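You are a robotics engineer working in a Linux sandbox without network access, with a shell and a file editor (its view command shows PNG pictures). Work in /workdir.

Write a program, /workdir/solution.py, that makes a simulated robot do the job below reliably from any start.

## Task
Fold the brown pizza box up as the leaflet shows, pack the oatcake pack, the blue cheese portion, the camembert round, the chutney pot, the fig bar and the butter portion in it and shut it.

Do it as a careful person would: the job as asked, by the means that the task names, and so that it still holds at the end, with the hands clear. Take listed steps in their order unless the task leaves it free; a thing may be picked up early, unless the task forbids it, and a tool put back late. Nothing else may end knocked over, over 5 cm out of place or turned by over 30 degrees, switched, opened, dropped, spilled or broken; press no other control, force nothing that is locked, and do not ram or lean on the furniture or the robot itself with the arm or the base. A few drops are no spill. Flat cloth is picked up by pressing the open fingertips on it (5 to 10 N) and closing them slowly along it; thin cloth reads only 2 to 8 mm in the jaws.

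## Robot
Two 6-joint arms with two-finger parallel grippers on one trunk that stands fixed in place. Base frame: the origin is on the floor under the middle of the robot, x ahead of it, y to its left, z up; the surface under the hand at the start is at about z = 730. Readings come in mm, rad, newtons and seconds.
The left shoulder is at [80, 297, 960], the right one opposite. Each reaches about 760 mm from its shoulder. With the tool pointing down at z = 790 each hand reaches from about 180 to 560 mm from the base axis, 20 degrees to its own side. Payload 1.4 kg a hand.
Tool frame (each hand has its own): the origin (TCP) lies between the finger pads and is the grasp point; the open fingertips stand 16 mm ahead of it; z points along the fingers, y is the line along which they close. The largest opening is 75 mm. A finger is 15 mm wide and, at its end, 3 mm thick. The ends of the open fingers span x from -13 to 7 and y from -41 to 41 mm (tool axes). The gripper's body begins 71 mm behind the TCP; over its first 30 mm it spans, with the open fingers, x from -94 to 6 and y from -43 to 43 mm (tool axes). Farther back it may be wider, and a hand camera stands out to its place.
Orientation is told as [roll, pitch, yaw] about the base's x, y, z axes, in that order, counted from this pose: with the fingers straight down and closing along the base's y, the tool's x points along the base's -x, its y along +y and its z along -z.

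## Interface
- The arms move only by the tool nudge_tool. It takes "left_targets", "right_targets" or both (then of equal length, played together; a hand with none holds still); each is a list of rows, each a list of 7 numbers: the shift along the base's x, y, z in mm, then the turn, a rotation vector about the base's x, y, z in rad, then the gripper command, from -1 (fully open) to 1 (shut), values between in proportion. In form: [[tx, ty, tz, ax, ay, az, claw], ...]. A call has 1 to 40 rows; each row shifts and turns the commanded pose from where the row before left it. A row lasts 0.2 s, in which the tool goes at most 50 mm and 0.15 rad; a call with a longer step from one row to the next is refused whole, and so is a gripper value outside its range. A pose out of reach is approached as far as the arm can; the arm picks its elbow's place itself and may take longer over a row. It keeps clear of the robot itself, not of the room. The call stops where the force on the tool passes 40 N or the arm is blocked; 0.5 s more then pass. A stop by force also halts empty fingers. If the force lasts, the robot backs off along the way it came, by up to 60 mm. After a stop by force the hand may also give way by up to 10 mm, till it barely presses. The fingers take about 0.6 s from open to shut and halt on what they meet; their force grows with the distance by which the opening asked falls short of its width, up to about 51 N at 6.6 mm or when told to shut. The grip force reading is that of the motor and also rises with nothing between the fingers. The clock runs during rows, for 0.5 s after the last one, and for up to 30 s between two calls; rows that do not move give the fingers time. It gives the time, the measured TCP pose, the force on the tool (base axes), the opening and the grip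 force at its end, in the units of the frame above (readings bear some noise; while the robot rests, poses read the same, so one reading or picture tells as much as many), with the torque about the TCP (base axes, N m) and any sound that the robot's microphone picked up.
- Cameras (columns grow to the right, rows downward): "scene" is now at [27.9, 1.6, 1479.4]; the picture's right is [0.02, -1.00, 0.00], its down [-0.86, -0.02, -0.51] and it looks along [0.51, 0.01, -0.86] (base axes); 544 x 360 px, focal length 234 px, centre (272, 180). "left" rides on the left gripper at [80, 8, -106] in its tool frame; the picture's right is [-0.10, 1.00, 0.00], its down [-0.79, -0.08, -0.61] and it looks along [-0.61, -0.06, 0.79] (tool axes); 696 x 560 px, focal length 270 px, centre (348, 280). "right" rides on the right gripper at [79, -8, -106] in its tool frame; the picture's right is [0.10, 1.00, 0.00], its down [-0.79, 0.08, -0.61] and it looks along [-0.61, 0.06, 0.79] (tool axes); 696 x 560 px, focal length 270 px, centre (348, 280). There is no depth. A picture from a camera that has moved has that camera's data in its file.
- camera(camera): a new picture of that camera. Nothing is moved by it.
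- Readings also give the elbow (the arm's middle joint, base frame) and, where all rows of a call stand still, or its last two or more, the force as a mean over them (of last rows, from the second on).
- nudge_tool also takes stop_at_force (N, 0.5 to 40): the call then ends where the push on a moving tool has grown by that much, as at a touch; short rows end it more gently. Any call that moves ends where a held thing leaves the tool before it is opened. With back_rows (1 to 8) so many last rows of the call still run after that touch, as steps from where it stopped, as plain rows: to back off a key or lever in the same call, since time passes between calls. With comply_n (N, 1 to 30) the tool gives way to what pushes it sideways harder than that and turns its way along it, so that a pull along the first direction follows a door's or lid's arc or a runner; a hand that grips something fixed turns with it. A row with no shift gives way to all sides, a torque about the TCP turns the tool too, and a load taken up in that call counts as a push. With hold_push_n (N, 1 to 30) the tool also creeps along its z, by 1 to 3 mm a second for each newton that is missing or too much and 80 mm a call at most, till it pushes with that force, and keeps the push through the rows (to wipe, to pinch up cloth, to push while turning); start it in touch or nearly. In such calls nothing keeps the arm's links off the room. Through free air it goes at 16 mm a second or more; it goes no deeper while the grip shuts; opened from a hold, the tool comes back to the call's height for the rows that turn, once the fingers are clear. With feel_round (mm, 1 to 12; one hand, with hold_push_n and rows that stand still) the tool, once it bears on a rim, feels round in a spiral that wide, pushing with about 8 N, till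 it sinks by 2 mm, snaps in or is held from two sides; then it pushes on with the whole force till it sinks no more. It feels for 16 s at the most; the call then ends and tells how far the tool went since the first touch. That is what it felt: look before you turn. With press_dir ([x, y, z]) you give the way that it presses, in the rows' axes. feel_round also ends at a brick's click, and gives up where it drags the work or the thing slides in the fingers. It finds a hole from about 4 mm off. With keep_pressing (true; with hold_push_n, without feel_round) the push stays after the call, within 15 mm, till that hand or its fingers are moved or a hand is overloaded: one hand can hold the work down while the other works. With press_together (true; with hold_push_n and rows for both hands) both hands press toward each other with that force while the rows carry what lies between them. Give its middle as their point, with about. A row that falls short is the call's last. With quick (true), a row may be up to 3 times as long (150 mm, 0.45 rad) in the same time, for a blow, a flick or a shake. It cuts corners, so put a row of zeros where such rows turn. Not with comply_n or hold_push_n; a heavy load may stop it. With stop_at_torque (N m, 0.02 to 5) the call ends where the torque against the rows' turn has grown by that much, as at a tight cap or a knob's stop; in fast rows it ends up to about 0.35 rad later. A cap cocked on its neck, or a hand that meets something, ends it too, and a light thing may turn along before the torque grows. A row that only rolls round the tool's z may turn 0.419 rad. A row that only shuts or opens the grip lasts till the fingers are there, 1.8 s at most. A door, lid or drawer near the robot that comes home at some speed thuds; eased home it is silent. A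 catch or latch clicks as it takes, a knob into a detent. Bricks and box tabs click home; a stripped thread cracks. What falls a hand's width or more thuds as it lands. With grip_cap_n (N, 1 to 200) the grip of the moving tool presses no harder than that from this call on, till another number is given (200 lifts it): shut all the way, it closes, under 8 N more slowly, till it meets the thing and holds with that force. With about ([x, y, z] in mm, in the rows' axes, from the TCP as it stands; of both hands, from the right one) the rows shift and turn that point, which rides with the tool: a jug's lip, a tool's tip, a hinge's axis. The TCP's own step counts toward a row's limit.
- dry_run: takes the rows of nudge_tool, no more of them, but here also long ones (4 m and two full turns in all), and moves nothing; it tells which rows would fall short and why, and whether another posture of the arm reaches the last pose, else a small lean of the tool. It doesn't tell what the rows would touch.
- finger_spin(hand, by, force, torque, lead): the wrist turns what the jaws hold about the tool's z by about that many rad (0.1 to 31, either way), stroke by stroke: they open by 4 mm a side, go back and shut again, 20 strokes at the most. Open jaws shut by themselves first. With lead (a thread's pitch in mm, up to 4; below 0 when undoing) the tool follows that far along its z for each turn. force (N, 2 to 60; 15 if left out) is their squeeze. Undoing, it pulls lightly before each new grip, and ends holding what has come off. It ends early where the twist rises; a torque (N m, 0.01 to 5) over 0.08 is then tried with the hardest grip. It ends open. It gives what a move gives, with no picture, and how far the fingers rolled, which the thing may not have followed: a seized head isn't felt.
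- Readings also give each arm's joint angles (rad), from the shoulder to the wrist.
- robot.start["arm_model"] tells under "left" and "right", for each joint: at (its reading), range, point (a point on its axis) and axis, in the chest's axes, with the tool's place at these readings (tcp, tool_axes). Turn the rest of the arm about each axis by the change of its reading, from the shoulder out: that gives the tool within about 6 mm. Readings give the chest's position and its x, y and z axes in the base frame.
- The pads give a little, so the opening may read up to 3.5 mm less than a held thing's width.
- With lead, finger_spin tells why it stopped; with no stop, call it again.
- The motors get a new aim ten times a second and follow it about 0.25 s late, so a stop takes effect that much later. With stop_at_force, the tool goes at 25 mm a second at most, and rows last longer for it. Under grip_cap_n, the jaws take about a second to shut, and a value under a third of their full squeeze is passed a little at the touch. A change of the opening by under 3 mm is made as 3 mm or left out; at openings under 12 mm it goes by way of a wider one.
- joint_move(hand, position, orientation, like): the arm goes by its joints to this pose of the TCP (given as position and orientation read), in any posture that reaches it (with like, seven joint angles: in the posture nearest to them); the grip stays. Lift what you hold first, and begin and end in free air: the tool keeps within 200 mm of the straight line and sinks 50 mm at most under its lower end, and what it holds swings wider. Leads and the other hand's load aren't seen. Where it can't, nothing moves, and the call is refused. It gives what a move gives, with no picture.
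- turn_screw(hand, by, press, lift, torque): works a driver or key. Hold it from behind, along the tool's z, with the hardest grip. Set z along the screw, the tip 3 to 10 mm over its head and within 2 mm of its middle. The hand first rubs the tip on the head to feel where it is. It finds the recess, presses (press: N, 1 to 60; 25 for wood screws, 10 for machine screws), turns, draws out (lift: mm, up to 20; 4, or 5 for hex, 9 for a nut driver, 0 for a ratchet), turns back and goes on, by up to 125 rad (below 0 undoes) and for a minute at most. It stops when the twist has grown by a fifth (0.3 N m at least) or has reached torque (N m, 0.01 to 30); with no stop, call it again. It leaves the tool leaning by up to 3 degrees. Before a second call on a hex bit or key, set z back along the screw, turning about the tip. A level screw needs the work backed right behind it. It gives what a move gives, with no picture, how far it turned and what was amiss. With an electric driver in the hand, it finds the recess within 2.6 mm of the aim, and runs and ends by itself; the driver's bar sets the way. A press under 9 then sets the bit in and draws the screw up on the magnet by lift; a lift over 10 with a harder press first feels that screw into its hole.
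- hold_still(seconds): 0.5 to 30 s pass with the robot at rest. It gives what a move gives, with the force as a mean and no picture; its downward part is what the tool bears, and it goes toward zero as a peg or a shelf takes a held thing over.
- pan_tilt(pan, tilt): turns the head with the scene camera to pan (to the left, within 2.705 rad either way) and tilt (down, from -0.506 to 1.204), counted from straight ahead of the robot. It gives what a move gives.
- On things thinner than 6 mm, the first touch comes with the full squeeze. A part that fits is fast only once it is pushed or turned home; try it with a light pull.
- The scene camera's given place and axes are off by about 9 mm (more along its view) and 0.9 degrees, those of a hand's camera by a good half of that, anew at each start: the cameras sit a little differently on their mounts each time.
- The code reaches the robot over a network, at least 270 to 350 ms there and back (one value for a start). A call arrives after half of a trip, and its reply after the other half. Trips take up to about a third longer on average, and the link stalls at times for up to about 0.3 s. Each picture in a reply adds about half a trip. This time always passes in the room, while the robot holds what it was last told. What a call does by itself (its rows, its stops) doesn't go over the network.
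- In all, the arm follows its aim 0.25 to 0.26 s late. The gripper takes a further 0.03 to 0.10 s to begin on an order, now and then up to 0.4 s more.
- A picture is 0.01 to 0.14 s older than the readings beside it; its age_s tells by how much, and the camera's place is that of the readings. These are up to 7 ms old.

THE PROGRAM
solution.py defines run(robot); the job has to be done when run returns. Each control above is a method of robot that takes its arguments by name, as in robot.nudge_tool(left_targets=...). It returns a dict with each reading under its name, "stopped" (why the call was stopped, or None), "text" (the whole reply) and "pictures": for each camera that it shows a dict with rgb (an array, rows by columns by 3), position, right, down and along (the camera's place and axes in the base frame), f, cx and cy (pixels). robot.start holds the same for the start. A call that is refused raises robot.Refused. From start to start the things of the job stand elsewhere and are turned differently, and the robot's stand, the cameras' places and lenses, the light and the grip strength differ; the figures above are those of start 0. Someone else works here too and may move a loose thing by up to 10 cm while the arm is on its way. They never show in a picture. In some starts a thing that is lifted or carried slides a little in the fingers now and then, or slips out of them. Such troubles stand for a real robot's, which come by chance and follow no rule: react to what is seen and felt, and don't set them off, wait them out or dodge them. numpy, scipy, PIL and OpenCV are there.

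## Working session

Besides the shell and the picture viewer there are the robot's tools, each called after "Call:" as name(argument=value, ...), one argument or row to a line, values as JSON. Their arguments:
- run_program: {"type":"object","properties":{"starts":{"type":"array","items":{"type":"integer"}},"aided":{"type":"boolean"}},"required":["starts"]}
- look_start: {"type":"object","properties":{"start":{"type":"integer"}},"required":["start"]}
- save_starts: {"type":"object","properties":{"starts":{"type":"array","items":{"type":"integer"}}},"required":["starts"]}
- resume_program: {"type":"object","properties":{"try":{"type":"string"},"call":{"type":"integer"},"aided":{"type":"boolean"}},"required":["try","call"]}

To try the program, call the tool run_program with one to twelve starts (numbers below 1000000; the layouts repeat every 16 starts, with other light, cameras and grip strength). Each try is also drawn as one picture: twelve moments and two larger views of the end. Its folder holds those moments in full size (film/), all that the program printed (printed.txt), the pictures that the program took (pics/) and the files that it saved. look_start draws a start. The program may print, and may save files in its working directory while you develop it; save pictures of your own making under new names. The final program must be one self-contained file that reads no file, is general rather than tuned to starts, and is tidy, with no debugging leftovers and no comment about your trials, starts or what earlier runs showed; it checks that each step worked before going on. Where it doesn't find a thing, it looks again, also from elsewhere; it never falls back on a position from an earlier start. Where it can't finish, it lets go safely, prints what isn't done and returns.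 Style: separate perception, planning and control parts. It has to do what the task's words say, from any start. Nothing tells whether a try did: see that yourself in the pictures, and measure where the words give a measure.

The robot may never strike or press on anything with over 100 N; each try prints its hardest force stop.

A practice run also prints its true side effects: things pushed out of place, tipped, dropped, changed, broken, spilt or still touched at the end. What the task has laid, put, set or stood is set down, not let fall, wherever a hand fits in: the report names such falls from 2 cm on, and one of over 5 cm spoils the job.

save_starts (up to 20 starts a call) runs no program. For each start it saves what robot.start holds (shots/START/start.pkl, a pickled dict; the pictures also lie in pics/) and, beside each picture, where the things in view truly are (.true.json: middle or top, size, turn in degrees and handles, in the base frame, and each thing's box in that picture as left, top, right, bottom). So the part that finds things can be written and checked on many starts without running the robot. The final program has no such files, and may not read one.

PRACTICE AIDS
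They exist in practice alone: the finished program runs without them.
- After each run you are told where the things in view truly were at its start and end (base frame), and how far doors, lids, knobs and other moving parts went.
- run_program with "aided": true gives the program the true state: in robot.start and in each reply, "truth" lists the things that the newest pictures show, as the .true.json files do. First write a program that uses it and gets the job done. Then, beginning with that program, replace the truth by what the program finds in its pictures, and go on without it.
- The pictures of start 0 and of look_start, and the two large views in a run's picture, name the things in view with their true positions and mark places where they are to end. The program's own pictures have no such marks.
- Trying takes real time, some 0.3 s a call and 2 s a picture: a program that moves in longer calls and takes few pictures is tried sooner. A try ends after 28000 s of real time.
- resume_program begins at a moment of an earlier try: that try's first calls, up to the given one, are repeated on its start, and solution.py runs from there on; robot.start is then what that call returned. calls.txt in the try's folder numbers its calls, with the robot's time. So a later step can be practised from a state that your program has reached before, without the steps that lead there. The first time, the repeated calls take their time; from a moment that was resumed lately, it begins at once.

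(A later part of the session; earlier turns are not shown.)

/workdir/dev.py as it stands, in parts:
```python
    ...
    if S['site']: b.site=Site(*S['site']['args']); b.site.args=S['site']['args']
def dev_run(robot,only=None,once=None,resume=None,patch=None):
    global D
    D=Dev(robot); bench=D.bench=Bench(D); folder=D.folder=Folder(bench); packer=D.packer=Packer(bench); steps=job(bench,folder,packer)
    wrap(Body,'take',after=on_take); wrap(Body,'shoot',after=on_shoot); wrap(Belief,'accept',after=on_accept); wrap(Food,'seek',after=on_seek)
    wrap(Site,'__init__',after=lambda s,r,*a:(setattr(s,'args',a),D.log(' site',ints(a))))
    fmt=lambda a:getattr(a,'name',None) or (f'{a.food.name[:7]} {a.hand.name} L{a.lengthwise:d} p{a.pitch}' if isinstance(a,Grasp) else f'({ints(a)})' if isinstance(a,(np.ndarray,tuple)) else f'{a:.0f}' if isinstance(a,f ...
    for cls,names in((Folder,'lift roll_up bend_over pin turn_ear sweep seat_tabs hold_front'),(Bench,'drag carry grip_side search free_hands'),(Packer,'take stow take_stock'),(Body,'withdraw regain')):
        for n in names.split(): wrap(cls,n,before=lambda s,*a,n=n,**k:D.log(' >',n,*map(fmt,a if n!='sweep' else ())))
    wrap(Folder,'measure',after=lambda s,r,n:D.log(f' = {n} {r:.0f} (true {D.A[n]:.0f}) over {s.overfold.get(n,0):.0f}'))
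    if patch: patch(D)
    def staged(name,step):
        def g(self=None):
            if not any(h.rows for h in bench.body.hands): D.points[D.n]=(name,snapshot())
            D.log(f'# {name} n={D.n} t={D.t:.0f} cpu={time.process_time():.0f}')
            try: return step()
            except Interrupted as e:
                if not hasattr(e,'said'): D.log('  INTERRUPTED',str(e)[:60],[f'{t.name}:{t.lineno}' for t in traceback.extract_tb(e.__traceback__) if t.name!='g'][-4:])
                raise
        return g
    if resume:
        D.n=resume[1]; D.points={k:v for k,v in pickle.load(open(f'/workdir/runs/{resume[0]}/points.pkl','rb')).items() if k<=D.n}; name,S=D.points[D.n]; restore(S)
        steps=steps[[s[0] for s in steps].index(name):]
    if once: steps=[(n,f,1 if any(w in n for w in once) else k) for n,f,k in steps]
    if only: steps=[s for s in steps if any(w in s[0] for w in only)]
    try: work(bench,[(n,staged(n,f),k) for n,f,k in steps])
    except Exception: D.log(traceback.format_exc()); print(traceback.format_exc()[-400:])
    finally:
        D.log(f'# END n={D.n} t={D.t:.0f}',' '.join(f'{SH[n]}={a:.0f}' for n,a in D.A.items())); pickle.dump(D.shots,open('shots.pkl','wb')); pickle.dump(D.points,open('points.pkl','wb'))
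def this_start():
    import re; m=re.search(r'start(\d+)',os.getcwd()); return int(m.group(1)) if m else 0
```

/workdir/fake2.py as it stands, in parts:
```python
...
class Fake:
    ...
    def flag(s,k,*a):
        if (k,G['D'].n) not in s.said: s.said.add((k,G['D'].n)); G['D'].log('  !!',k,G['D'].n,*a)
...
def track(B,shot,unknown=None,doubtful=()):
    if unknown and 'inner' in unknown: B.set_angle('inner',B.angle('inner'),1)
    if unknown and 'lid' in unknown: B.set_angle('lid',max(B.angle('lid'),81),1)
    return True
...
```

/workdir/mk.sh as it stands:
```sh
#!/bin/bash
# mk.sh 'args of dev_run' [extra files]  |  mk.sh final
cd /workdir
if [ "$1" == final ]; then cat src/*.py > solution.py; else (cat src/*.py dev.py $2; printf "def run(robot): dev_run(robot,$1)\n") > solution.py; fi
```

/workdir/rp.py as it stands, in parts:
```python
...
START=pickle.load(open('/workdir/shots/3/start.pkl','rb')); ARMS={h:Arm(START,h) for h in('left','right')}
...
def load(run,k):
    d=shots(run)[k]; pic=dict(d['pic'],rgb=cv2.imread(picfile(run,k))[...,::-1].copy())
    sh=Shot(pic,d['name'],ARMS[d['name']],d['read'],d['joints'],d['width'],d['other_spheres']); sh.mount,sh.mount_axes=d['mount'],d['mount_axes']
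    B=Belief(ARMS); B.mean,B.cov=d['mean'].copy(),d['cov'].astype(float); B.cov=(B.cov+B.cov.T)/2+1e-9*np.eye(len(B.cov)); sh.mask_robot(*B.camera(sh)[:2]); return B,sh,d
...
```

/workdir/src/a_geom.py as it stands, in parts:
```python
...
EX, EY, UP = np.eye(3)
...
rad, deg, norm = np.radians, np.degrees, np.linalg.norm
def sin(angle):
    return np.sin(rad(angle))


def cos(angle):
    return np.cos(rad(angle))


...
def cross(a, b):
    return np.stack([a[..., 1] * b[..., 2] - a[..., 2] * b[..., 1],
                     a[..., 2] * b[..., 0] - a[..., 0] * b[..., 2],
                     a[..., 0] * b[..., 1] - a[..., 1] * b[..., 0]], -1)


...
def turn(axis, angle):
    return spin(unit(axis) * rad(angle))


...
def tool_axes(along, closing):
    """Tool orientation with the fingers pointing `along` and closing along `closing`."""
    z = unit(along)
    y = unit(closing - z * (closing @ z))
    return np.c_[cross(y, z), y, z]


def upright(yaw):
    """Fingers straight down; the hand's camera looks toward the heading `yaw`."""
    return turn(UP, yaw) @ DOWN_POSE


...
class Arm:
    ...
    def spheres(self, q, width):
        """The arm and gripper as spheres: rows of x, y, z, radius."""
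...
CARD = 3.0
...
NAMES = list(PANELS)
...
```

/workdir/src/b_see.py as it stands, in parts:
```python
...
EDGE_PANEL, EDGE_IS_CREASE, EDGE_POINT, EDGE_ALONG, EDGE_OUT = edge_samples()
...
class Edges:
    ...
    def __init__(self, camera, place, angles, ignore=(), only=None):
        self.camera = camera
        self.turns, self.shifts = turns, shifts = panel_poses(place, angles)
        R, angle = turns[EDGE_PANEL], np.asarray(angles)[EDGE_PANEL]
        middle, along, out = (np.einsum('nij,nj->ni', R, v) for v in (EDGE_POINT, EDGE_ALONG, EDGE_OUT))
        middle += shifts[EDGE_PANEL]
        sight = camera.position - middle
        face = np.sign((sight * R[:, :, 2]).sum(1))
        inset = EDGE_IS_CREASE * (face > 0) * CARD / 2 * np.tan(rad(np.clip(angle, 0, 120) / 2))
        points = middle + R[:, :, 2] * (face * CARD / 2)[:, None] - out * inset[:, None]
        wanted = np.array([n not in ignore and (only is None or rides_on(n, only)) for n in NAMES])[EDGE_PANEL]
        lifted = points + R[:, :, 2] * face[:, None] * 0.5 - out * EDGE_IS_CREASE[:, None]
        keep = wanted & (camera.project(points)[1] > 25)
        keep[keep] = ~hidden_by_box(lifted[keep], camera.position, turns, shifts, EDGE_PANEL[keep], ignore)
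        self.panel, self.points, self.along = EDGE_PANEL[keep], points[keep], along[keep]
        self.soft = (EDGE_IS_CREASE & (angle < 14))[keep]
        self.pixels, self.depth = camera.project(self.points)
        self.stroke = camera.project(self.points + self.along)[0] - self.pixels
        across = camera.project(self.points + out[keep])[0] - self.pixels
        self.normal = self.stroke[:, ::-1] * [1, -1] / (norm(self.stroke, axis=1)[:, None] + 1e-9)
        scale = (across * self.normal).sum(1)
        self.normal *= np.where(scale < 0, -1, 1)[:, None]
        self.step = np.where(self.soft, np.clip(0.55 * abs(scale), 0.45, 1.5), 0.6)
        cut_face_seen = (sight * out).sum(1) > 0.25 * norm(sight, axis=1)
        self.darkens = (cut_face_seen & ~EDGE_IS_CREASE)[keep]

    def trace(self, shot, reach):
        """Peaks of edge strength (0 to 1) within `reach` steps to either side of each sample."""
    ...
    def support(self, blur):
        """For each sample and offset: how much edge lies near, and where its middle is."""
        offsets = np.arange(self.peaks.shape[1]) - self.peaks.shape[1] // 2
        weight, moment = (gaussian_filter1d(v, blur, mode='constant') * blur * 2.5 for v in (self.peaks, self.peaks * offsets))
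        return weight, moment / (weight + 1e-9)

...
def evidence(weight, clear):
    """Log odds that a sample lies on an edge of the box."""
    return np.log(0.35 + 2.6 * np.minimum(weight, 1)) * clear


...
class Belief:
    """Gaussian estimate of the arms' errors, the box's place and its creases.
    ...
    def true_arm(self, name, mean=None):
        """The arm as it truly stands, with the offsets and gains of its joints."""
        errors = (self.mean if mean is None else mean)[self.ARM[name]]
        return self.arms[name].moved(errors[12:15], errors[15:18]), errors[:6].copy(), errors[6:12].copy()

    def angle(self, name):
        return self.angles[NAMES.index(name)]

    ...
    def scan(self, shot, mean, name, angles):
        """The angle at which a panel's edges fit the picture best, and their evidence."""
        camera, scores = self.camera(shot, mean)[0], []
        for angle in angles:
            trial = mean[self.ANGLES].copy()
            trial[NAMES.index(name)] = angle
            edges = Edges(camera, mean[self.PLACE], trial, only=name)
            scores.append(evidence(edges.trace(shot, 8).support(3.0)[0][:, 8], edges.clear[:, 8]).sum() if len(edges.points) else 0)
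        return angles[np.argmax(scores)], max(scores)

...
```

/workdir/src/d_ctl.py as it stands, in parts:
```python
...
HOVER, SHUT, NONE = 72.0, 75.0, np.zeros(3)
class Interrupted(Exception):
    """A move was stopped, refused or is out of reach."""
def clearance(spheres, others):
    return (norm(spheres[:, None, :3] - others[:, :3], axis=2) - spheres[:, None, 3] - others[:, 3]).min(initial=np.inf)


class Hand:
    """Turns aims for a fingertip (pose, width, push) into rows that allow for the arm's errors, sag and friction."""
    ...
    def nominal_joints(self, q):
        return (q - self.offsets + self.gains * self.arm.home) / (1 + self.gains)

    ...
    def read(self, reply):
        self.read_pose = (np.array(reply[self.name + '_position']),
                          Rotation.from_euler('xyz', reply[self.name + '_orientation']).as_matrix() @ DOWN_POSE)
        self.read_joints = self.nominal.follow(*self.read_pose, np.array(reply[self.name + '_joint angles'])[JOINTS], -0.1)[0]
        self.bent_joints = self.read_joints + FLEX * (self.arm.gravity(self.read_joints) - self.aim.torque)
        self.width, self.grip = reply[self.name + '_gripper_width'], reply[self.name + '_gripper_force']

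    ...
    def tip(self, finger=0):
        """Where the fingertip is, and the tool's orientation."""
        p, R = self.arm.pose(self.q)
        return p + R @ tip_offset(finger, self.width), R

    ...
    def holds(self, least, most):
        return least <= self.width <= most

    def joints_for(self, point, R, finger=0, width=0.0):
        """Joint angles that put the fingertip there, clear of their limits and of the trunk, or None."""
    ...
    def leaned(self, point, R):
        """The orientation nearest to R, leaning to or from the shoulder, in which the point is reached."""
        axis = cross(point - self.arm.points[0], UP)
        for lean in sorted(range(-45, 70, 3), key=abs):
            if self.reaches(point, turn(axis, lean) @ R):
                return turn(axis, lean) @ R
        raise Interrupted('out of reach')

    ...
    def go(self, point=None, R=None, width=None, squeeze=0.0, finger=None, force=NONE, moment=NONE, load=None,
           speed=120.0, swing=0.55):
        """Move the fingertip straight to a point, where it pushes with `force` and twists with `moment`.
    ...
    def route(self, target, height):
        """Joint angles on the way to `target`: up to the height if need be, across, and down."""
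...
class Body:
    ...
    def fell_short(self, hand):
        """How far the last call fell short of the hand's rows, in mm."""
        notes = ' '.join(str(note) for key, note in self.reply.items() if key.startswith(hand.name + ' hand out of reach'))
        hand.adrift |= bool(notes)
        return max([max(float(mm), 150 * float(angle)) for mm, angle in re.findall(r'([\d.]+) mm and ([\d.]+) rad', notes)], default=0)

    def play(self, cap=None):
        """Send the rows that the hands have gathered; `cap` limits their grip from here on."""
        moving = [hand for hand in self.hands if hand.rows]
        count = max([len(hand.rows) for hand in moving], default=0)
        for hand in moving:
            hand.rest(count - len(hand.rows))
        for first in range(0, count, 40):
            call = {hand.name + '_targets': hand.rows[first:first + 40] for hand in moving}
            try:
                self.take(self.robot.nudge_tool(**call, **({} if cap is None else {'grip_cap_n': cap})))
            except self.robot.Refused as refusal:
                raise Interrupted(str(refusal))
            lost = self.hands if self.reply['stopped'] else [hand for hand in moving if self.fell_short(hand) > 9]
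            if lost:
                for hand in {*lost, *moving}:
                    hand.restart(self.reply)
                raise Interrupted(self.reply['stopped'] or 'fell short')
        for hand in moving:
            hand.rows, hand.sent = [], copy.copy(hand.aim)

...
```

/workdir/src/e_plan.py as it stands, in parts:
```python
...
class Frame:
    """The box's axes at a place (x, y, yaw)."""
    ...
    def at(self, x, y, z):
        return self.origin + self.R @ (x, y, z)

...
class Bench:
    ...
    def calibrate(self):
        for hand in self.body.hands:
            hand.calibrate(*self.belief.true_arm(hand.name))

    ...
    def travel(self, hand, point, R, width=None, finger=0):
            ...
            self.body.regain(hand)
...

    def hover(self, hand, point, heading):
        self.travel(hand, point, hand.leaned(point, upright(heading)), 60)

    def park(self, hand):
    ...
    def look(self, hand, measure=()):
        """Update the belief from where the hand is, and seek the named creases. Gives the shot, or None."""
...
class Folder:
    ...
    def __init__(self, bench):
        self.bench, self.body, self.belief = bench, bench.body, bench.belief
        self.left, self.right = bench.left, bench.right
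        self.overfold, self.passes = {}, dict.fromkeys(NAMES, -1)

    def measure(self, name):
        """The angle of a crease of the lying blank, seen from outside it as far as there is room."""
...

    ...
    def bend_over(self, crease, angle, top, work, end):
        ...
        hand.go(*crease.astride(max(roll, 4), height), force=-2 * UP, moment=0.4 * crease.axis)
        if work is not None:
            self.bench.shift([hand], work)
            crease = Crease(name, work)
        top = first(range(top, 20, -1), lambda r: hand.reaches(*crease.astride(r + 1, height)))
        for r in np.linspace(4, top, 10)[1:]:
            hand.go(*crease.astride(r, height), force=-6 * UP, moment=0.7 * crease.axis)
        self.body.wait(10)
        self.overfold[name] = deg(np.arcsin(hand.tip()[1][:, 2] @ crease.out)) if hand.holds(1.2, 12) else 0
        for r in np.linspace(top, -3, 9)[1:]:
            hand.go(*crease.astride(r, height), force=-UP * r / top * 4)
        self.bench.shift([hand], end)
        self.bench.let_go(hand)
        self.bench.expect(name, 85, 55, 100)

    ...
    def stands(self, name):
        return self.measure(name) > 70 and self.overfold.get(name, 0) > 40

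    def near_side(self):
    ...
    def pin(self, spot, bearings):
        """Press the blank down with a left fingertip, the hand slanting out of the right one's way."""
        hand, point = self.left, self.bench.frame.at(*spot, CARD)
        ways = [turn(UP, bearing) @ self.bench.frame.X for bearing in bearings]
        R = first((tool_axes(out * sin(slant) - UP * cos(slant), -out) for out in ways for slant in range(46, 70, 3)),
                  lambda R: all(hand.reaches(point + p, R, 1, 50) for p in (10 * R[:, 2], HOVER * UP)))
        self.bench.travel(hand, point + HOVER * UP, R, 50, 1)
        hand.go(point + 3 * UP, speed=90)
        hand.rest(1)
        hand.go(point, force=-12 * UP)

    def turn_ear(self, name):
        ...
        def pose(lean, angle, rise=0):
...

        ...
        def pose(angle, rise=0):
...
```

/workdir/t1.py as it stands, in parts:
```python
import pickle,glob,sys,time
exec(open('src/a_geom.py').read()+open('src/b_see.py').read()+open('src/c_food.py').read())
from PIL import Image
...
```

View /workdir/v/a.png

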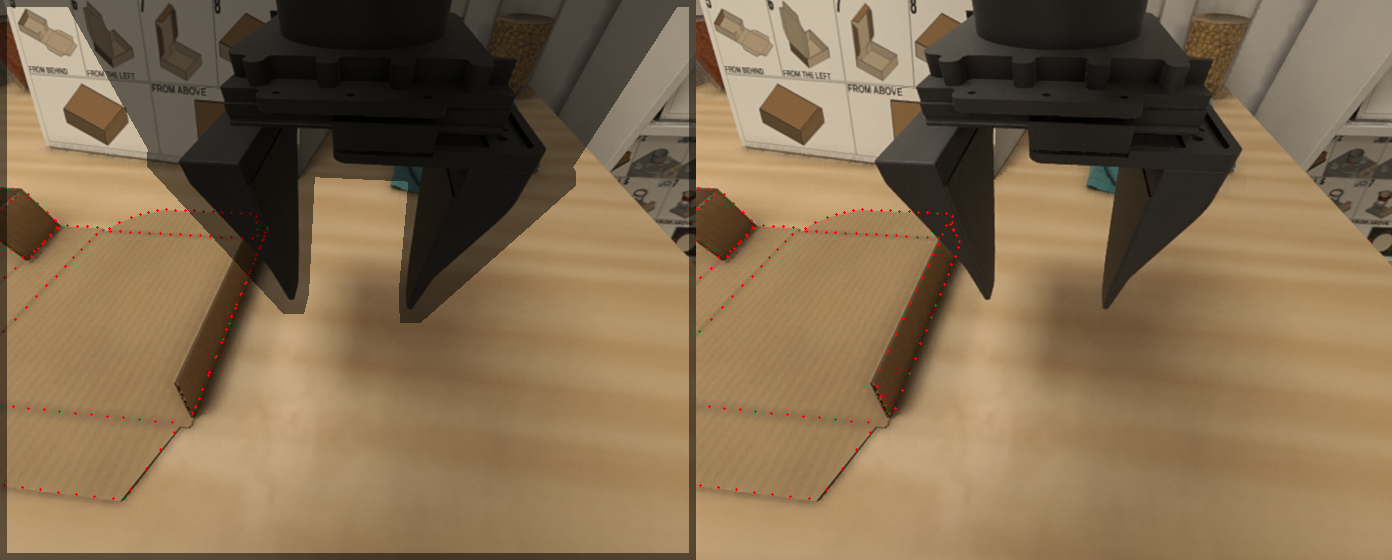

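```bash
cd /workdir; grep -h "meet the robot\|out of reach, appr" runs/05[2-7]*/log.txt | cut -c1-200; grep -n -i "plate" fake2.py; cat > t9.py <<'E'
from rp import *
import pickle
S=pickle.loads(pickle.load(open('runs/057_start11/points.pkl','rb'))[110][1])
B=Belief(ARMS); B.mean,B.cov=S['belief']; L=Hand('left',START); L.__dict__.update(S['hands'][0]); L.calibrate(*B.true_arm('left'))
frame=Frame(B.place); p=frame.at(-80,146,CARD); out=turn(UP,-56)@frame.X; R=tool_axes(out*sin(46)-UP*cos(46),-out)
t=L.joints_for(p+HOVER*UP,R,1,50)
for i,q in enumerate(L.route(t,HOVER)):
    q=L.nominal_joints(q); s=L.nominal.spheres(q,50); x,_,z,r=s.T; d=np.hypot(np.maximum(x-135,0),np.maximum(abs(z-845)-45,0))-r; k=12+d[12:].argmin()
    print(i,k,d[k].round(),s[k].round(),L.nominal.pose(q)[0].round(),q.round(2))
E
python3 t9.py
```

```text
  EXTRA 130 right hand out of reach, approached as far as the arm can row 3 (row 3: the arm would meet the other arm; short by 10.0 mm and 0.052 rad)
  EXTRA 136 right hand out of reach, approached as far as the arm can row 4 (row 4: the arm would meet the other arm; short by 13.0 mm and 0.07 rad)
  EXTRA 142 right hand out of reach, approached as far as the arm can row 5 (row 5: the arm would meet the other arm; short by 22.0 mm and 0.105 rad)
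  EXTRA 152 right hand out of reach, approached as far as the arm can row 4 (row 4: the arm would meet the other arm; short by 18.0 mm and 0.105 rad)
  EXTRA 146 right hand out of reach, approached as far as the arm can row 4 (row 4: the arm would meet the other arm; short by 21.0 mm and 0.105 rad)
  EXTRA 159 right hand out of reach, approached as far as the arm can row 2 (row 2: the arm would meet the other arm; short by 13.0 mm and 0.052 rad)
  EXTRA 111 left hand out of reach, approached as far as the arm can row 18 (row 18: the arm would meet the robot's body; short by 7.0 mm and 0.017 rad)
24:                if g<12: s.flag('PLATE',h,round(g))
0 19 135.0 [281. 138. 951.  24.] [393.  85. 866.] [0.3  0.39 2.   0.33 1.02 0.58]
1 19 122.0 [269.  98. 948.  24.] [382.  53. 861.] [0.4  0.38 2.04 0.23 1.1  0.75]
2 19 108.0 [256.  59. 944.  24.] [371.  22. 856.] [0.5  0.37 2.08 0.14 1.18 0.91]
3 19 94.0 [243.  21. 938.  24.] [361.  -9. 851.] [0.6  0.38 2.12 0.03 1.27 1.07]
4 19 80.0 [230. -16. 932.  24.] [350. -40. 845.] [ 0.69  0.41  2.14 -0.08  1.34  1.23]
5 19 66.0 [218. -52. 926.  24.] [339. -71. 840.] [ 0.78  0.45  2.16 -0.19  1.42  1.39]
6 19 54.0 [207. -86. 920.  24.] [ 328. -101.  834.] [ 0.86  0.5   2.16 -0.31  1.49  1.54]
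7 19 54.0 [207. -86. 920.  24.] [ 328. -101.  834.] [ 0.86  0.5   2.16 -0.31  1.49  1.54]
```

```bash
cd /workdir; sed -n 14,32p fake2.py; cat >> t9.py <<'E'
print()
for bx in (None,395):
 for x,b,f in ((-80,-56,12),(-80,-56,8),(-70,-56,9),(-60,-50,9),(-60,-56,9),(-70,-64,9),(-80,-70,12),(-72,-68,14)):
    L=Hand('left',START); L.__dict__.update(pickle.loads(pickle.dumps(S['hands'][0]))); L.calibrate(*B.true_arm('left'))
    frame=Frame(B.place if bx is None else (bx,-235,0)); p=frame.at(x,146 if f<14 else 188,CARD); out=turn(UP,b)@frame.X; R=tool_axes(out*sin(46)-UP*cos(46),-out)
    L.travel(p+HOVER*UP,R,50,1,np.zeros((0,4))); L.go(p); L.go(p,force=-f*UP)
    q=L.aim.plain+L.aim.lead; s=L.nominal.spheres(q,50); xx,_,z,r=s.T; d=np.hypot(np.maximum(xx-135,0),np.maximum(abs(z-845)-45,0))-r; k=12+d[12:].argmin()
    Rr=Hand('right',START); E=[]
    for a in (0,20,40,60,80,110,140):
        ear=turn(UP,a)@frame.Y; pt=frame.at(94,95.5,23)+42*ear; Rt=Rr.leaned(pt,tool_axes(-UP,cross(ear,UP))); E.append(Rr.arm.spheres(Rr.joints_for(pt,Rt),10))
    print(frame.place.round(),x,b,f,k,d[k].round(),s[k].round(),L.aim.pose[0].round(),'gap',clearance(L.spheres(),np.concatenate(E)).round(),clearance(s,np.concatenate(E)).round())
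E
python3 t9.py | tail -16
```

```text
    def flag(s,k,*a):
        if (k,G['D'].n) not in s.said: s.said.add((k,G['D'].n)); G['D'].log('  !!',k,G['D'].n,*a)
    def nudge_tool(s,left_targets=None,right_targets=None,**kw):
        R={h:r for h,r in(('left',left_targets),('right',right_targets)) if r}; n=len(next(iter(R.values()))); assert 1<=n<=40 and all(len(r)==n for r in R.values()); H={h.name:h for h in G['D'].bench.body.hands}
        for k in range(n):
            for h,rows in R.items():
                r=rows[k]; assert norm(r[:3])<=50 and norm(r[3:6])<=.15 and abs(r[6])<=1
                s.p[h]=s.p[h]+r[:3]; s.R[h]=spin(r[3:6])@s.R[h]; s.q[h],e=s.A[h].follow(s.p[h],s.R[h],s.q[h]); s.r[h+'_gripper_width']=(1-r[6])*37.5
                if e>4: s.flag('SHORT',h,round(e))
                S=s.A[h].spheres(s.q[h],40)[12:]; g=(np.hypot(np.maximum(S[:,0]-135,0),np.maximum(abs(S[:,2]-845)-45,0))-S[:,3]).min()
                if g<12: s.flag('PLATE',h,round(g))
            for h in R: CUR[h]=AIM.get(id(R[h][k]),CUR[h])
            g=clearance(*[H[h].arm.spheres(CUR[h],s.r[h+'_gripper_width']) for h in s.A]) if all(v is not None for v in CUR.values()) else 99
            if g<12: s.flag('ARMGAP',round(g))
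        for h in R:
            p,Rr=s.A[h].pose(H[h].aim.plain-H[h].aim.torque/STIFFNESS)
            s.r[h+'_position']=list(p); s.r[h+'_orientation']=list(Rotation.from_matrix(Rr@DOWN_POSE).as_euler('xyz')); s.r[h+'_joint angles']=list(np.insert(s.q[h],2,0))
            if H[h].aim.squeeze: s.r[h+'_gripper_width']=H[h].aim.width
        s.t+=n*.2+.85; s.r['time_s']=s.t
[ 408. -239.    1.] -80 -56 12 19 16.0 [173. -45. 788.  24.] [278. -32. 682.] gap 15.0 71.0
[ 408. -239.    1.] -80 -56 8 19 24.0 [183. -59. 803.  24.] [295. -55. 703.] gap 15.0 58.0
[ 408. -239.    1.] -70 -56 9 19 31.0 [190. -56. 799.  24.] [300. -50. 697.] gap 7.0 54.0
[ 408. -239.    1.] -60 -50 9 19 40.0 [199. -67. 795.  24.] [308. -48. 695.] gap 7.0 54.0
[ 408. -239.    1.] -60 -56 9 19 41.0 [200. -57. 799.  24.] [309. -50. 696.] gap 1.0 46.0
[ 408. -239.    1.] -70 -64 9 19 35.0 [194. -43. 804.  24.] [301. -53. 700.] gap 1.0 40.0
[ 408. -239.    1.] -80 -70 12 19 23.0 [182. -24. 797.  24.] [282. -40. 688.] gap 2.0 47.0
[ 408. -239.    1.] -72 -68 14 19 23.0 [182.  14. 799.  24.] [280.   5. 686.] gap 17.0 77.0
[ 395. -235.    0.] -80 -56 12 19 6.0 [164. -38. 790.  24.] [269. -27. 685.] gap 15.0 70.0
[ 395. -235.    0.] -80 -56 8 19 15.0 [174. -52. 805.  24.] [285. -50. 705.] gap 15.0 57.0
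[ 395. -235.    0.] -70 -56 9 19 22.0 [181. -49. 801.  24.] [290. -45. 699.] gap 7.0 53.0
[ 395. -235.    0.] -60 -50 9 19 30.0 [189. -60. 797.  24.] [299. -43. 697.] gap 7.0 54.0
[ 395. -235.    0.] -60 -56 9 19 32.0 [191. -50. 801.  24.] [300. -46. 698.] gap 1.0 45.0
[ 395. -235.    0.] -70 -64 9 19 26.0 [185. -36. 806.  24.] [292. -49. 701.] gap 1.0 40.0
[ 395. -235.    0.] -80 -70 12 19 14.0 [173. -17. 800.  24.] [274. -35. 690.] gap 2.0 46.0
[ 395. -235.    0.] -72 -68 14 19 15.0 [174.  21. 801.  24.] [273.  10. 689.] gap 17.0 76.0
```

```bash
cd /workdir; python3 - <<'E'
p='src/e_plan.py'; s=open(p).read()
s=s.replace("""        hand.go(point, force=-12 * UP)
""","""        hand.go(point, force=-8 * UP)
        self.body.play(slack=25)
""")
s=s.replace("""        self.travel(hand, point, hand.leaned(point, upright(heading)), 60)
""","""        for veer in (0, -25, 25, -50, 50, -75):
            with suppress(Interrupted):
                return self.travel(hand, point, hand.leaned(point, upright(heading + veer)), 60)
        raise Interrupted('out of reach')
""")
s=s.replace("""        self.overfold[name] = deg(np.arcsin(hand.tip()[1][:, 2] @ crease.out)) if hand.holds(1.2, 12) else 0
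""","""        self.overfolds[name] += hand.holds(1.2, 12) and hand.tip()[1][:, 2] @ crease.out > sin(40)
""")
s=s.replace("self.overfold, self.passes = {}, dict.fromkeys(NAMES, -1)","self.overfolds, self.passes = dict.fromkeys(NAMES, 0), dict.fromkeys(NAMES, -1)")
s=s.replace("""        return self.measure(name) > 70 and self.overfold.get(name, 0) > 40
""","""        return self.measure(name) > 70 and self.overfolds[name] > 0 or self.overfolds[name] > 2
""")
open(p,'w').write(s)
p='src/a_geom.py'; s=open(p).read()
s=s.replace("import re\n","import re\nfrom contextlib import suppress\n")
open(p,'w').write(s)
p='src/d_ctl.py'; s=open(p).read()
s=s.replace("def play(self, cap=None):","def play(self, cap=None, slack=9):").replace("self.fell_short(hand) > 9]","self.fell_short(hand) > slack]")
open(p,'w').write(s)
p='src/b_see.py'; s=open(p).read()
s=s.replace("""        self.darkens = (cut_face_seen & ~EDGE_IS_CREASE)[keep]
""","""        self.darkens = (cut_face_seen & ~EDGE_IS_CREASE)[keep]
        self.telling = (np.minimum(abs((sight * R[:, :, 2]).sum(1)) / norm(sight, axis=1) / 0.2, 1) * ~EDGE_IS_CREASE)[keep]
""")
s=s.replace("""            scores.append(evidence(edges.trace(shot, 8).support(3.0)[0][:, 8], edges.clear[:, 8]).sum() if len(edges.points) else 0)
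""","""            scores.append(edges.telling @ evidence(edges.trace(shot, 8).support(3.0)[0][:, 8], edges.clear[:, 8]) if len(edges.points) else 0)
""")
s=s.replace('''"""The angle at which a panel's edges fit the picture best, and their evidence."""''','''"""The angle at which a panel's cut edges fit the picture best, and their evidence; a view edge on counts little."""''')
open(p,'w').write(s)
p='dev.py'; s=open(p).read()
s=s.replace("over {s.overfold.get(n,0):.0f}","over {s.overfolds[n]:d}")
open(p,'w').write(s)
p='fake2.py'; s=open(p).read()
s=s.replace("if g<12: s.flag('PLATE'","if g<16: s.flag('PLATE'")
open(p,'w').write(s)
E
cat > t9.py <<'E'
from rp import *
import sys,re
for run in sys.argv[1:]:
    log=open(f'runs/{run}/log.txt').read(); out=[]
    for m in re.finditer(r'look(\d+) .*\n = ([a-z ]+) (-?\d+) \(true (-?\d+)\)',log):
        k,name=int(m.group(1)),m.group(2); B,sh,d=load(run,k)
        if name not in d['doubts']: continue
        ok=B.track(sh,{name:d['doubts'][name]},[n for n in d['doubts'] if n!=name])
        out.append(f"{name[0]+name.split()[-1][0]} {m.group(3)}>{B.angle(name):.0f}/{m.group(4)}")
    print(run,' '.join(out))
E
python3 t9.py 057_start11 052_start{3,6,1,12,11,15}; ./mk.sh ""; ./fk.sh 10 9
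```

```text
057_start11 ff 12>12/13 ff 32>32/34 ff 61>88/85 ff 61>89/85 ff 61>89/85 ff 61>88/85 ff 60>89/85 ff 61>89/85 ff 61>88/85 ff 61>88/85 ff 61>89/85
052_start3 ns 12>12/13 ns 23>23/23 ns 42>31/34 ns 79>79/82 fs 10>10/9 fs 14>12/12 fs 35>34/37 fs 83>83/87 ii 6>6/8 ii 15>18/21
052_start6 ns 13>13/12 ns 34>35/27 ns 82>82/83 fs 11>22/8 fs 32>32/29 fs 85>85/88 ii 4>5/4 ii 14>18/17
052_start1 ns 10>10/10 ns 33>33/32 ns 84>85/87 fs 4>4/3 fs 4>4/4 fs 5>4/4 fs 5>4/4 fs 7>5/5 fs 7>6/5 fs 10>10/10 fs 32>43/14 fs 86>86/88
052_start12 ns 12>12/13 ns 21>21/20 ns 32>31/31 ns 78>80/81 fs 14>15/8 fs -0>34/29 fs 14>28/30 fs 42>29/48 fs 81>81/85 ii 7>8/6 ii 40>40/21
052_start11 ns 13>13/12 ns 35>38/33 ns 79>79/82 fs 14>14/12 fs 33>33/31 fs 84>84/87 ii 5>5/4 ii 15>18/17
052_start15 ns 1>1/0 ns 15>16/14 ns 22>22/20 ns 35>35/31 ns 80>81/83 fs 11>11/11 fs 35>33/29 fs 84>85/88 ii 6>5/7 ii 22>24/21
== 10 The box is folded, packed and shut.  # END n=311 t=864 base=0
# turn the far ears in  > pin (-80 146) (-56 -64 -72 -80)   !! PLATE 100 left 12
# turn the far ears in  > turn_ear far front ear   !! ARMGAP 103 11
== 9 The box is folded, packed and shut.  # END n=311 t=864 base=0
# turn the far ears in  > turn_ear far front ear   !! ARMGAP 103 11
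```

```bash
cd /workdir; python3 - <<'E'
p='dev.py'; s=open(p).read()
s=s.replace("only=None,once=None,","only=None,limit=1100,once=None,")
s=s.replace("""            D.log(f'# {name} n=""","""            if D.t>limit: raise TimeoutError
            D.log(f'# {name} n=""")
open(p,'w').write(s)
E
./mk.sh "limit=950,once=['roll']"
```

```text
(no output)
```

Call:
run_program(
  starts=[32,33,34,35,37,38,39,41,42,44,46,47],
  aided=true,
)

```text
start 32: the program ran to its end; ended at 525 s after 173 calls; force stops 0; side effects: none; picture: runs/058_start32/film.png
truly, at the start (base frame, mm): brown pizza box middle [495.0, -238.0, 731.0], turned 177.0 degrees; oatcake pack middle [366.0, 188.0, 743.0], turned -80.0 degrees; brown pizza box inside top [495.0, -240.0, 733.0], turned 177.0 degrees; blue cheese portion middle [378.0, 113.0, 742.0], turned -80.0 degrees; camembert round middle [450.0, 202.0, 743.0], turned -80.0 degrees; chutney pot middle [462.0, 127.0, 743.0], turned -80.0 degrees; fig bar middle [533.0, 216.0, 742.0], turned -80.0 degrees; butter portion middle [546.0, 141.0, 742.0], turned -80.0 degrees; brown pizza box right front ear middle [382.0, -108.0, 731.0], turned to -0.0 degrees (shut 90.0, open 0.0); brown pizza box right side middle [377.0, -232.0, 731.0], turned to 0.0 degrees (shut 90.0, open 0.0); brown pizza box wall top middle [502.0, -86.0, 731.0], turned to -0.0 degrees (shut 90.0, open 0.0); brown pizza box front wall middle [501.0, -114.0, 731.0], turned to -0.0 degrees (shut 90.0, open 0.0); brown pizza box inner wall middle [503.0, -59.0, 731.0], turned to 0.0 degrees (shut 90.0, open 0.0); brown pizza box right back ear middle [371.0, -356.0, 731.0], turned to 0.0 degrees (shut 90.0, open 0.0); steel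 tray middle [456.0, 164.0, 736.0], turned -80.0 degrees; brown pizza box left front ear middle [619.0, -118.0, 731.0], turned to -0.0 degrees (shut 90.0, open 0.0)
truly, at the end (base frame, mm): brown pizza box middle [401.0, -131.0, 731.0], turned 178.0 degrees; oatcake pack middle [366.0, 188.0, 743.0], turned -80.0 degrees; brown pizza box inside top [401.0, -133.0, 733.0], turned 178.0 degrees; blue cheese portion middle [378.0, 113.0, 742.0], turned -80.0 degrees; camembert round middle [450.0, 202.0, 743.0], turned -80.0 degrees; chutney pot middle [462.0, 127.0, 743.0], turned -80.0 degrees; fig bar middle [533.0, 216.0, 742.0], turned -80.0 degrees; butter portion middle [546.0, 141.0, 742.0], turned -80.0 degrees; brown pizza box lid flap middle [391.0, -487.0, 732.0], turned to 0.0 degrees (shut 90.0, open 0.0); brown pizza box right lid wing middle [285.0, -373.0, 732.0], turned to 0.0 degrees (shut 90.0, open 0.0); brown pizza box lid middle [394.0, -373.0, 732.0], turned to -0.2 degrees (shut 90.0, open 0.0); steel tray middle [456.0, 164.0, 736.0], turned -80.0 degrees; brown pizza box left lid wing middle [503.0, -380.0, 732.0], turned to 0.2 degrees (shut 90.0, open 0.0); brown pizza box right back ear middle [330.0, -228.0, 758.0], turned to 83.8 degrees (shut 90.0, open 0.0); brown pizza box back wall middle [398.0, -255.0, 732.0], turned to 0.1 degrees (shut 90.0, open 0.0); brown pizza box wall top middle [405.0, -2.0, 774.0], turned to 32.4 degrees (shut 90.0, open 0.0)
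truly, parts that move: brown pizza box right front ear turns from 90 (shut) to 0 (open) degrees: -0 at the start, -12.1 to 150.4 on the way, 89.4 at the end; brown pizza box right side turns from 90 (shut) to 0 (open) degrees: 0 at the start, 0 to 141.8 on the way, 84.7 at the end; brown pizza box wall top turns from 90 (shut) to 0 (open) degrees: -0 at the start, -0.1 to 59.8 on the way, 32.4 at the end; brown pizza box front wall turns from 90 (shut) to 0 (open) degrees: -0 at the start, -4.1 to 90.6 on the way, 52.2 at the end; brown pizza box inner wall turns from 90 (shut) to 0 (open) degrees: 0 at the start, 0 to 140.1 on the way, 80.5 at the end; brown pizza box right back ear turns from 90 (shut) to 0 (open) degrees: 0 at the start, -12.4 to 149.9 on the way, 83.8 at the end; brown pizza box left front ear turns from 90 (shut) to 0 (open) degrees: -0 at the start, -27.6 to 149.1 on the way, 88.7 at the end; brown pizza box back wall turns from 90 (shut) to 0 (open) degrees: -0 at the start, -0 to 0.7 on the way, 0.1 at the end
Not done: roll the front wall; fold the flap; fold the near wing; fold the far wing; raise the back wall; pack the foods; shut the lid

start 33: the program ran to its end; ended at 572 s after 191 calls; force stops 1, the hardest at 40 N; side effects: none; picture: runs/058_start33/film.png
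truly, at the start (base frame, mm): brown pizza box middle [403.0, -279.0, 731.0], turned 154.0 degrees; oatcake pack middle [350.0, 71.0, 743.0], turned -87.0 degrees; brown pizza box inside top [402.0, -281.0, 733.0], turned 154.0 degrees; blue cheese portion middle [355.0, -5.0, 742.0], turned -87.0 degrees; camembert round middle [435.0, 76.0, 743.0], turned -87.0 degrees; chutney pot middle [440.0, 0.0, 743.0], turned -87.0 degrees; fig bar middle [520.0, 81.0, 742.0], turned -87.0 degrees; butter portion middle [525.0, 5.0, 742.0], turned -87.0 degrees; steel tray middle [437.0, 38.0, 736.0], turned -87.0 degrees; brown pizza box right side middle [296.0, -228.0, 731.0], turned to 0.0 degrees (shut 90.0, open 0.0); brown pizza box front wall middle [457.0, -168.0, 731.0], turned to -0.0 degrees (shut 90.0, open 0.0); brown pizza box right front ear middle [351.0, -115.0, 731.0], turned to -0.0 degrees (shut 90.0, open 0.0); brown pizza box wall top middle [469.0, -143.0, 731.0], turned to -0.0 degrees (shut 90.0, open 0.0); brown pizza box inner wall middle [481.0, -118.0, 731.0], turned to 0.0 degrees (shut 90.0, open 0.0); brown pizza box right back ear middle [243.0, -339.0, 731.0], turned to 0.0 degrees (shut 90.0, open 0.0); brown pizza box back wall middle [349.0, -391.0, 731.0], turned to -0.0 degrees (shut 90.0, open 0.0)
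truly, at the end (base frame, mm): brown pizza box middle [399.0, -193.0, 731.0], turned 180.0 degrees; oatcake pack middle [350.0, 71.0, 743.0], turned -87.0 degrees; brown pizza box inside top [399.0, -194.0, 733.0], turned 180.0 degrees; blue cheese portion middle [355.0, -5.0, 742.0], turned -87.0 degrees; camembert round middle [435.0, 76.0, 743.0], turned -87.0 degrees; chutney pot middle [440.0, 0.0, 743.0], turned -87.0 degrees; fig bar middle [520.0, 81.0, 742.0], turned -87.0 degrees; butter portion middle [525.0, 5.0, 742.0], turned -87.0 degrees; brown pizza box right lid wing middle [288.0, -437.0, 732.0], turned to 0.6 degrees (shut 90.0, open 0.0); brown pizza box lid flap middle [396.0, -549.0, 732.0], turned to 0.0 degrees (shut 90.0, open 0.0); brown pizza box lid middle [397.0, -435.0, 732.0], turned to -0.2 degrees (shut 90.0, open 0.0); brown pizza box right back ear middle [330.0, -291.0, 758.0], turned to 84.2 degrees (shut 90.0, open 0.0); brown pizza box left lid wing middle [506.0, -439.0, 732.0], turned to 0.2 degrees (shut 90.0, open 0.0); brown pizza box back wall middle [398.0, -317.0, 732.0], turned to 0.2 degrees (shut 90.0, open 0.0); brown pizza box left back ear middle [466.0, -292.0, 757.0], turned to 84.5 degrees (shut 90.0, open 0.0); brown pizza box right side middle [304.0, -192.0, 756.0], turned to 86.5 degrees (shut 90.0, open 0.0)
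truly, parts that move: brown pizza box right side turns from 90 (shut) to 0 (open) degrees: 0 at the start, 0 to 144.7 on the way, 86.5 at the end; brown pizza box front wall turns from 90 (shut) to 0 (open) degrees: -0 at the start, -3.2 to 90.7 on the way, 41 at the end; brown pizza box right front ear turns from 90 (shut) to 0 (open) degrees: -0 at the start, -19.8 to 150.9 on the way, 89.3 at the end; brown pizza box wall top turns from 90 (shut) to 0 (open) degrees: -0 at the start, -1.8 to 60.1 on the way, 33.5 at the end; brown pizza box inner wall turns from 90 (shut) to 0 (open) degrees: 0 at the start, -0.5 to 124.9 on the way, 54.2 at the end; brown pizza box right back ear turns from 90 (shut) to 0 (open) degrees: 0 at the start, -20.2 to 150.8 on the way, 84.2 at the end; brown pizza box back wall turns from 90 (shut) to 0 (open) degrees: -0 at the start, -0.2 to 0.5 on the way, 0.2 at the end; brown pizza box left side turns from 90 (shut) to 0 (open) degrees: 0 at the start, 0 to 146.4 on the way, 87.4 at the end
Not done: roll the front wall; fold the flap; fold the near wing; fold the far wing; raise the back wall; pack the foods; shut the lid

start 34: the program ran to its end; ended at 495 s after 168 calls; force stops 0; side effects: graze left front ear is still touched; picture: runs/058_start34/film.png
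truly, at the start (base frame, mm): brown pizza box middle [547.0, -152.0, 731.0], turned 158.0 degrees; oatcake pack middle [489.0, 178.0, 743.0], turned 5.0 degrees; brown pizza box inside top [546.0, -154.0, 733.0], turned 158.0 degrees; blue cheese portion middle [565.0, 184.0, 742.0], turned 5.0 degrees; camembert round middle [482.0, 262.0, 743.0], turned 5.0 degrees; chutney pot middle [558.0, 269.0, 743.0], turned 5.0 degrees; fig bar middle [475.0, 347.0, 742.0], turned 5.0 degrees; butter portion middle [551.0, 353.0, 742.0], turned 5.0 degrees; brown pizza box right side middle [436.0, -109.0, 731.0], turned to 0.0 degrees (shut 90.0, open 0.0); brown pizza box right back ear middle [391.0, -223.0, 731.0], turned to 0.0 degrees (shut 90.0, open 0.0); brown pizza box right front ear middle [483.0, 8.0, 731.0], turned to -0.0 degrees (shut 90.0, open 0.0); brown pizza box right lid wing middle [355.0, -340.0, 731.0], turned to 0.0 degrees (shut 90.0, open 0.0); brown pizza box back wall middle [501.0, -267.0, 731.0], turned to -0.0 degrees (shut 90.0, open 0.0); brown pizza box front wall middle [592.0, -37.0, 731.0], turned to -0.0 degrees (shut 90.0, open 0.0); brown pizza box wall top middle [603.0, -11.0, 731.0], turned to -0.0 degrees (shut 90.0, open 0.0); brown pizza box inner wall middle [613.0, 14.0, 731.0], turned to 0.0 degrees (shut 90.0, open 0.0)
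truly, at the end (base frame, mm): brown pizza box middle [178.0, -268.0, 103.0], turned 1.0 degrees; oatcake pack middle [489.0, 178.0, 743.0], turned 5.0 degrees; brown pizza box inside top [177.0, -269.0, 101.0], turned 1.0 degrees; blue cheese portion middle [565.0, 184.0, 742.0], turned 5.0 degrees; camembert round middle [482.0, 262.0, 743.0], turned 5.0 degrees; chutney pot middle [558.0, 269.0, 743.0], turned 5.0 degrees; fig bar middle [475.0, 347.0, 742.0], turned 5.0 degrees; butter portion middle [551.0, 353.0, 742.0], turned 5.0 degrees; steel tray middle [520.0, 265.0, 736.0], turned 5.0 degrees
truly, parts that move: brown pizza box right side turns from 90 (shut) to 0 (open) degrees: 0 at the start, 0 to 137.8 on the way, 81.3 at the end; brown pizza box right back ear turns from 90 (shut) to 0 (open) degrees: 0 at the start, -4.9 to 150 on the way, 84.3 at the end; brown pizza box right front ear turns from 90 (shut) to 0 (open) degrees: -0 at the start, -4.7 to 149.8 on the way, 88.9 at the end; brown pizza box right lid wing turns from 90 (shut) to 0 (open) degrees: 0 at the start, 0 to 0 on the way, 0 at the end; brown pizza box back wall turns from 90 (shut) to 0 (open) degrees: -0 at the start, -0.6 to 0.3 on the way, 0.3 at the end; brown pizza box front wall turns from 90 (shut) to 0 (open) degrees: -0 at the start, -1.2 to 0.6 on the way, -1.2 at the end; brown pizza box wall top turns from 90 (shut) to 0 (open) degrees: -0 at the start, -1.6 to 13.3 on the way, -1.2 at the end; brown pizza box inner wall turns from 90 (shut) to 0 (open) degrees: 0 at the start, 0 to 57.8 on the way, 16.7 at the end
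Not done: turn the far ears in; roll the front wall; fold the flap; fold the near wing; fold the far wing; raise the back wall; pack the foods; shut the lid

start 35: the program ran to its end; ended at 622 s after 209 calls; force stops 0; side effects: none; picture: runs/058_start35/film.png
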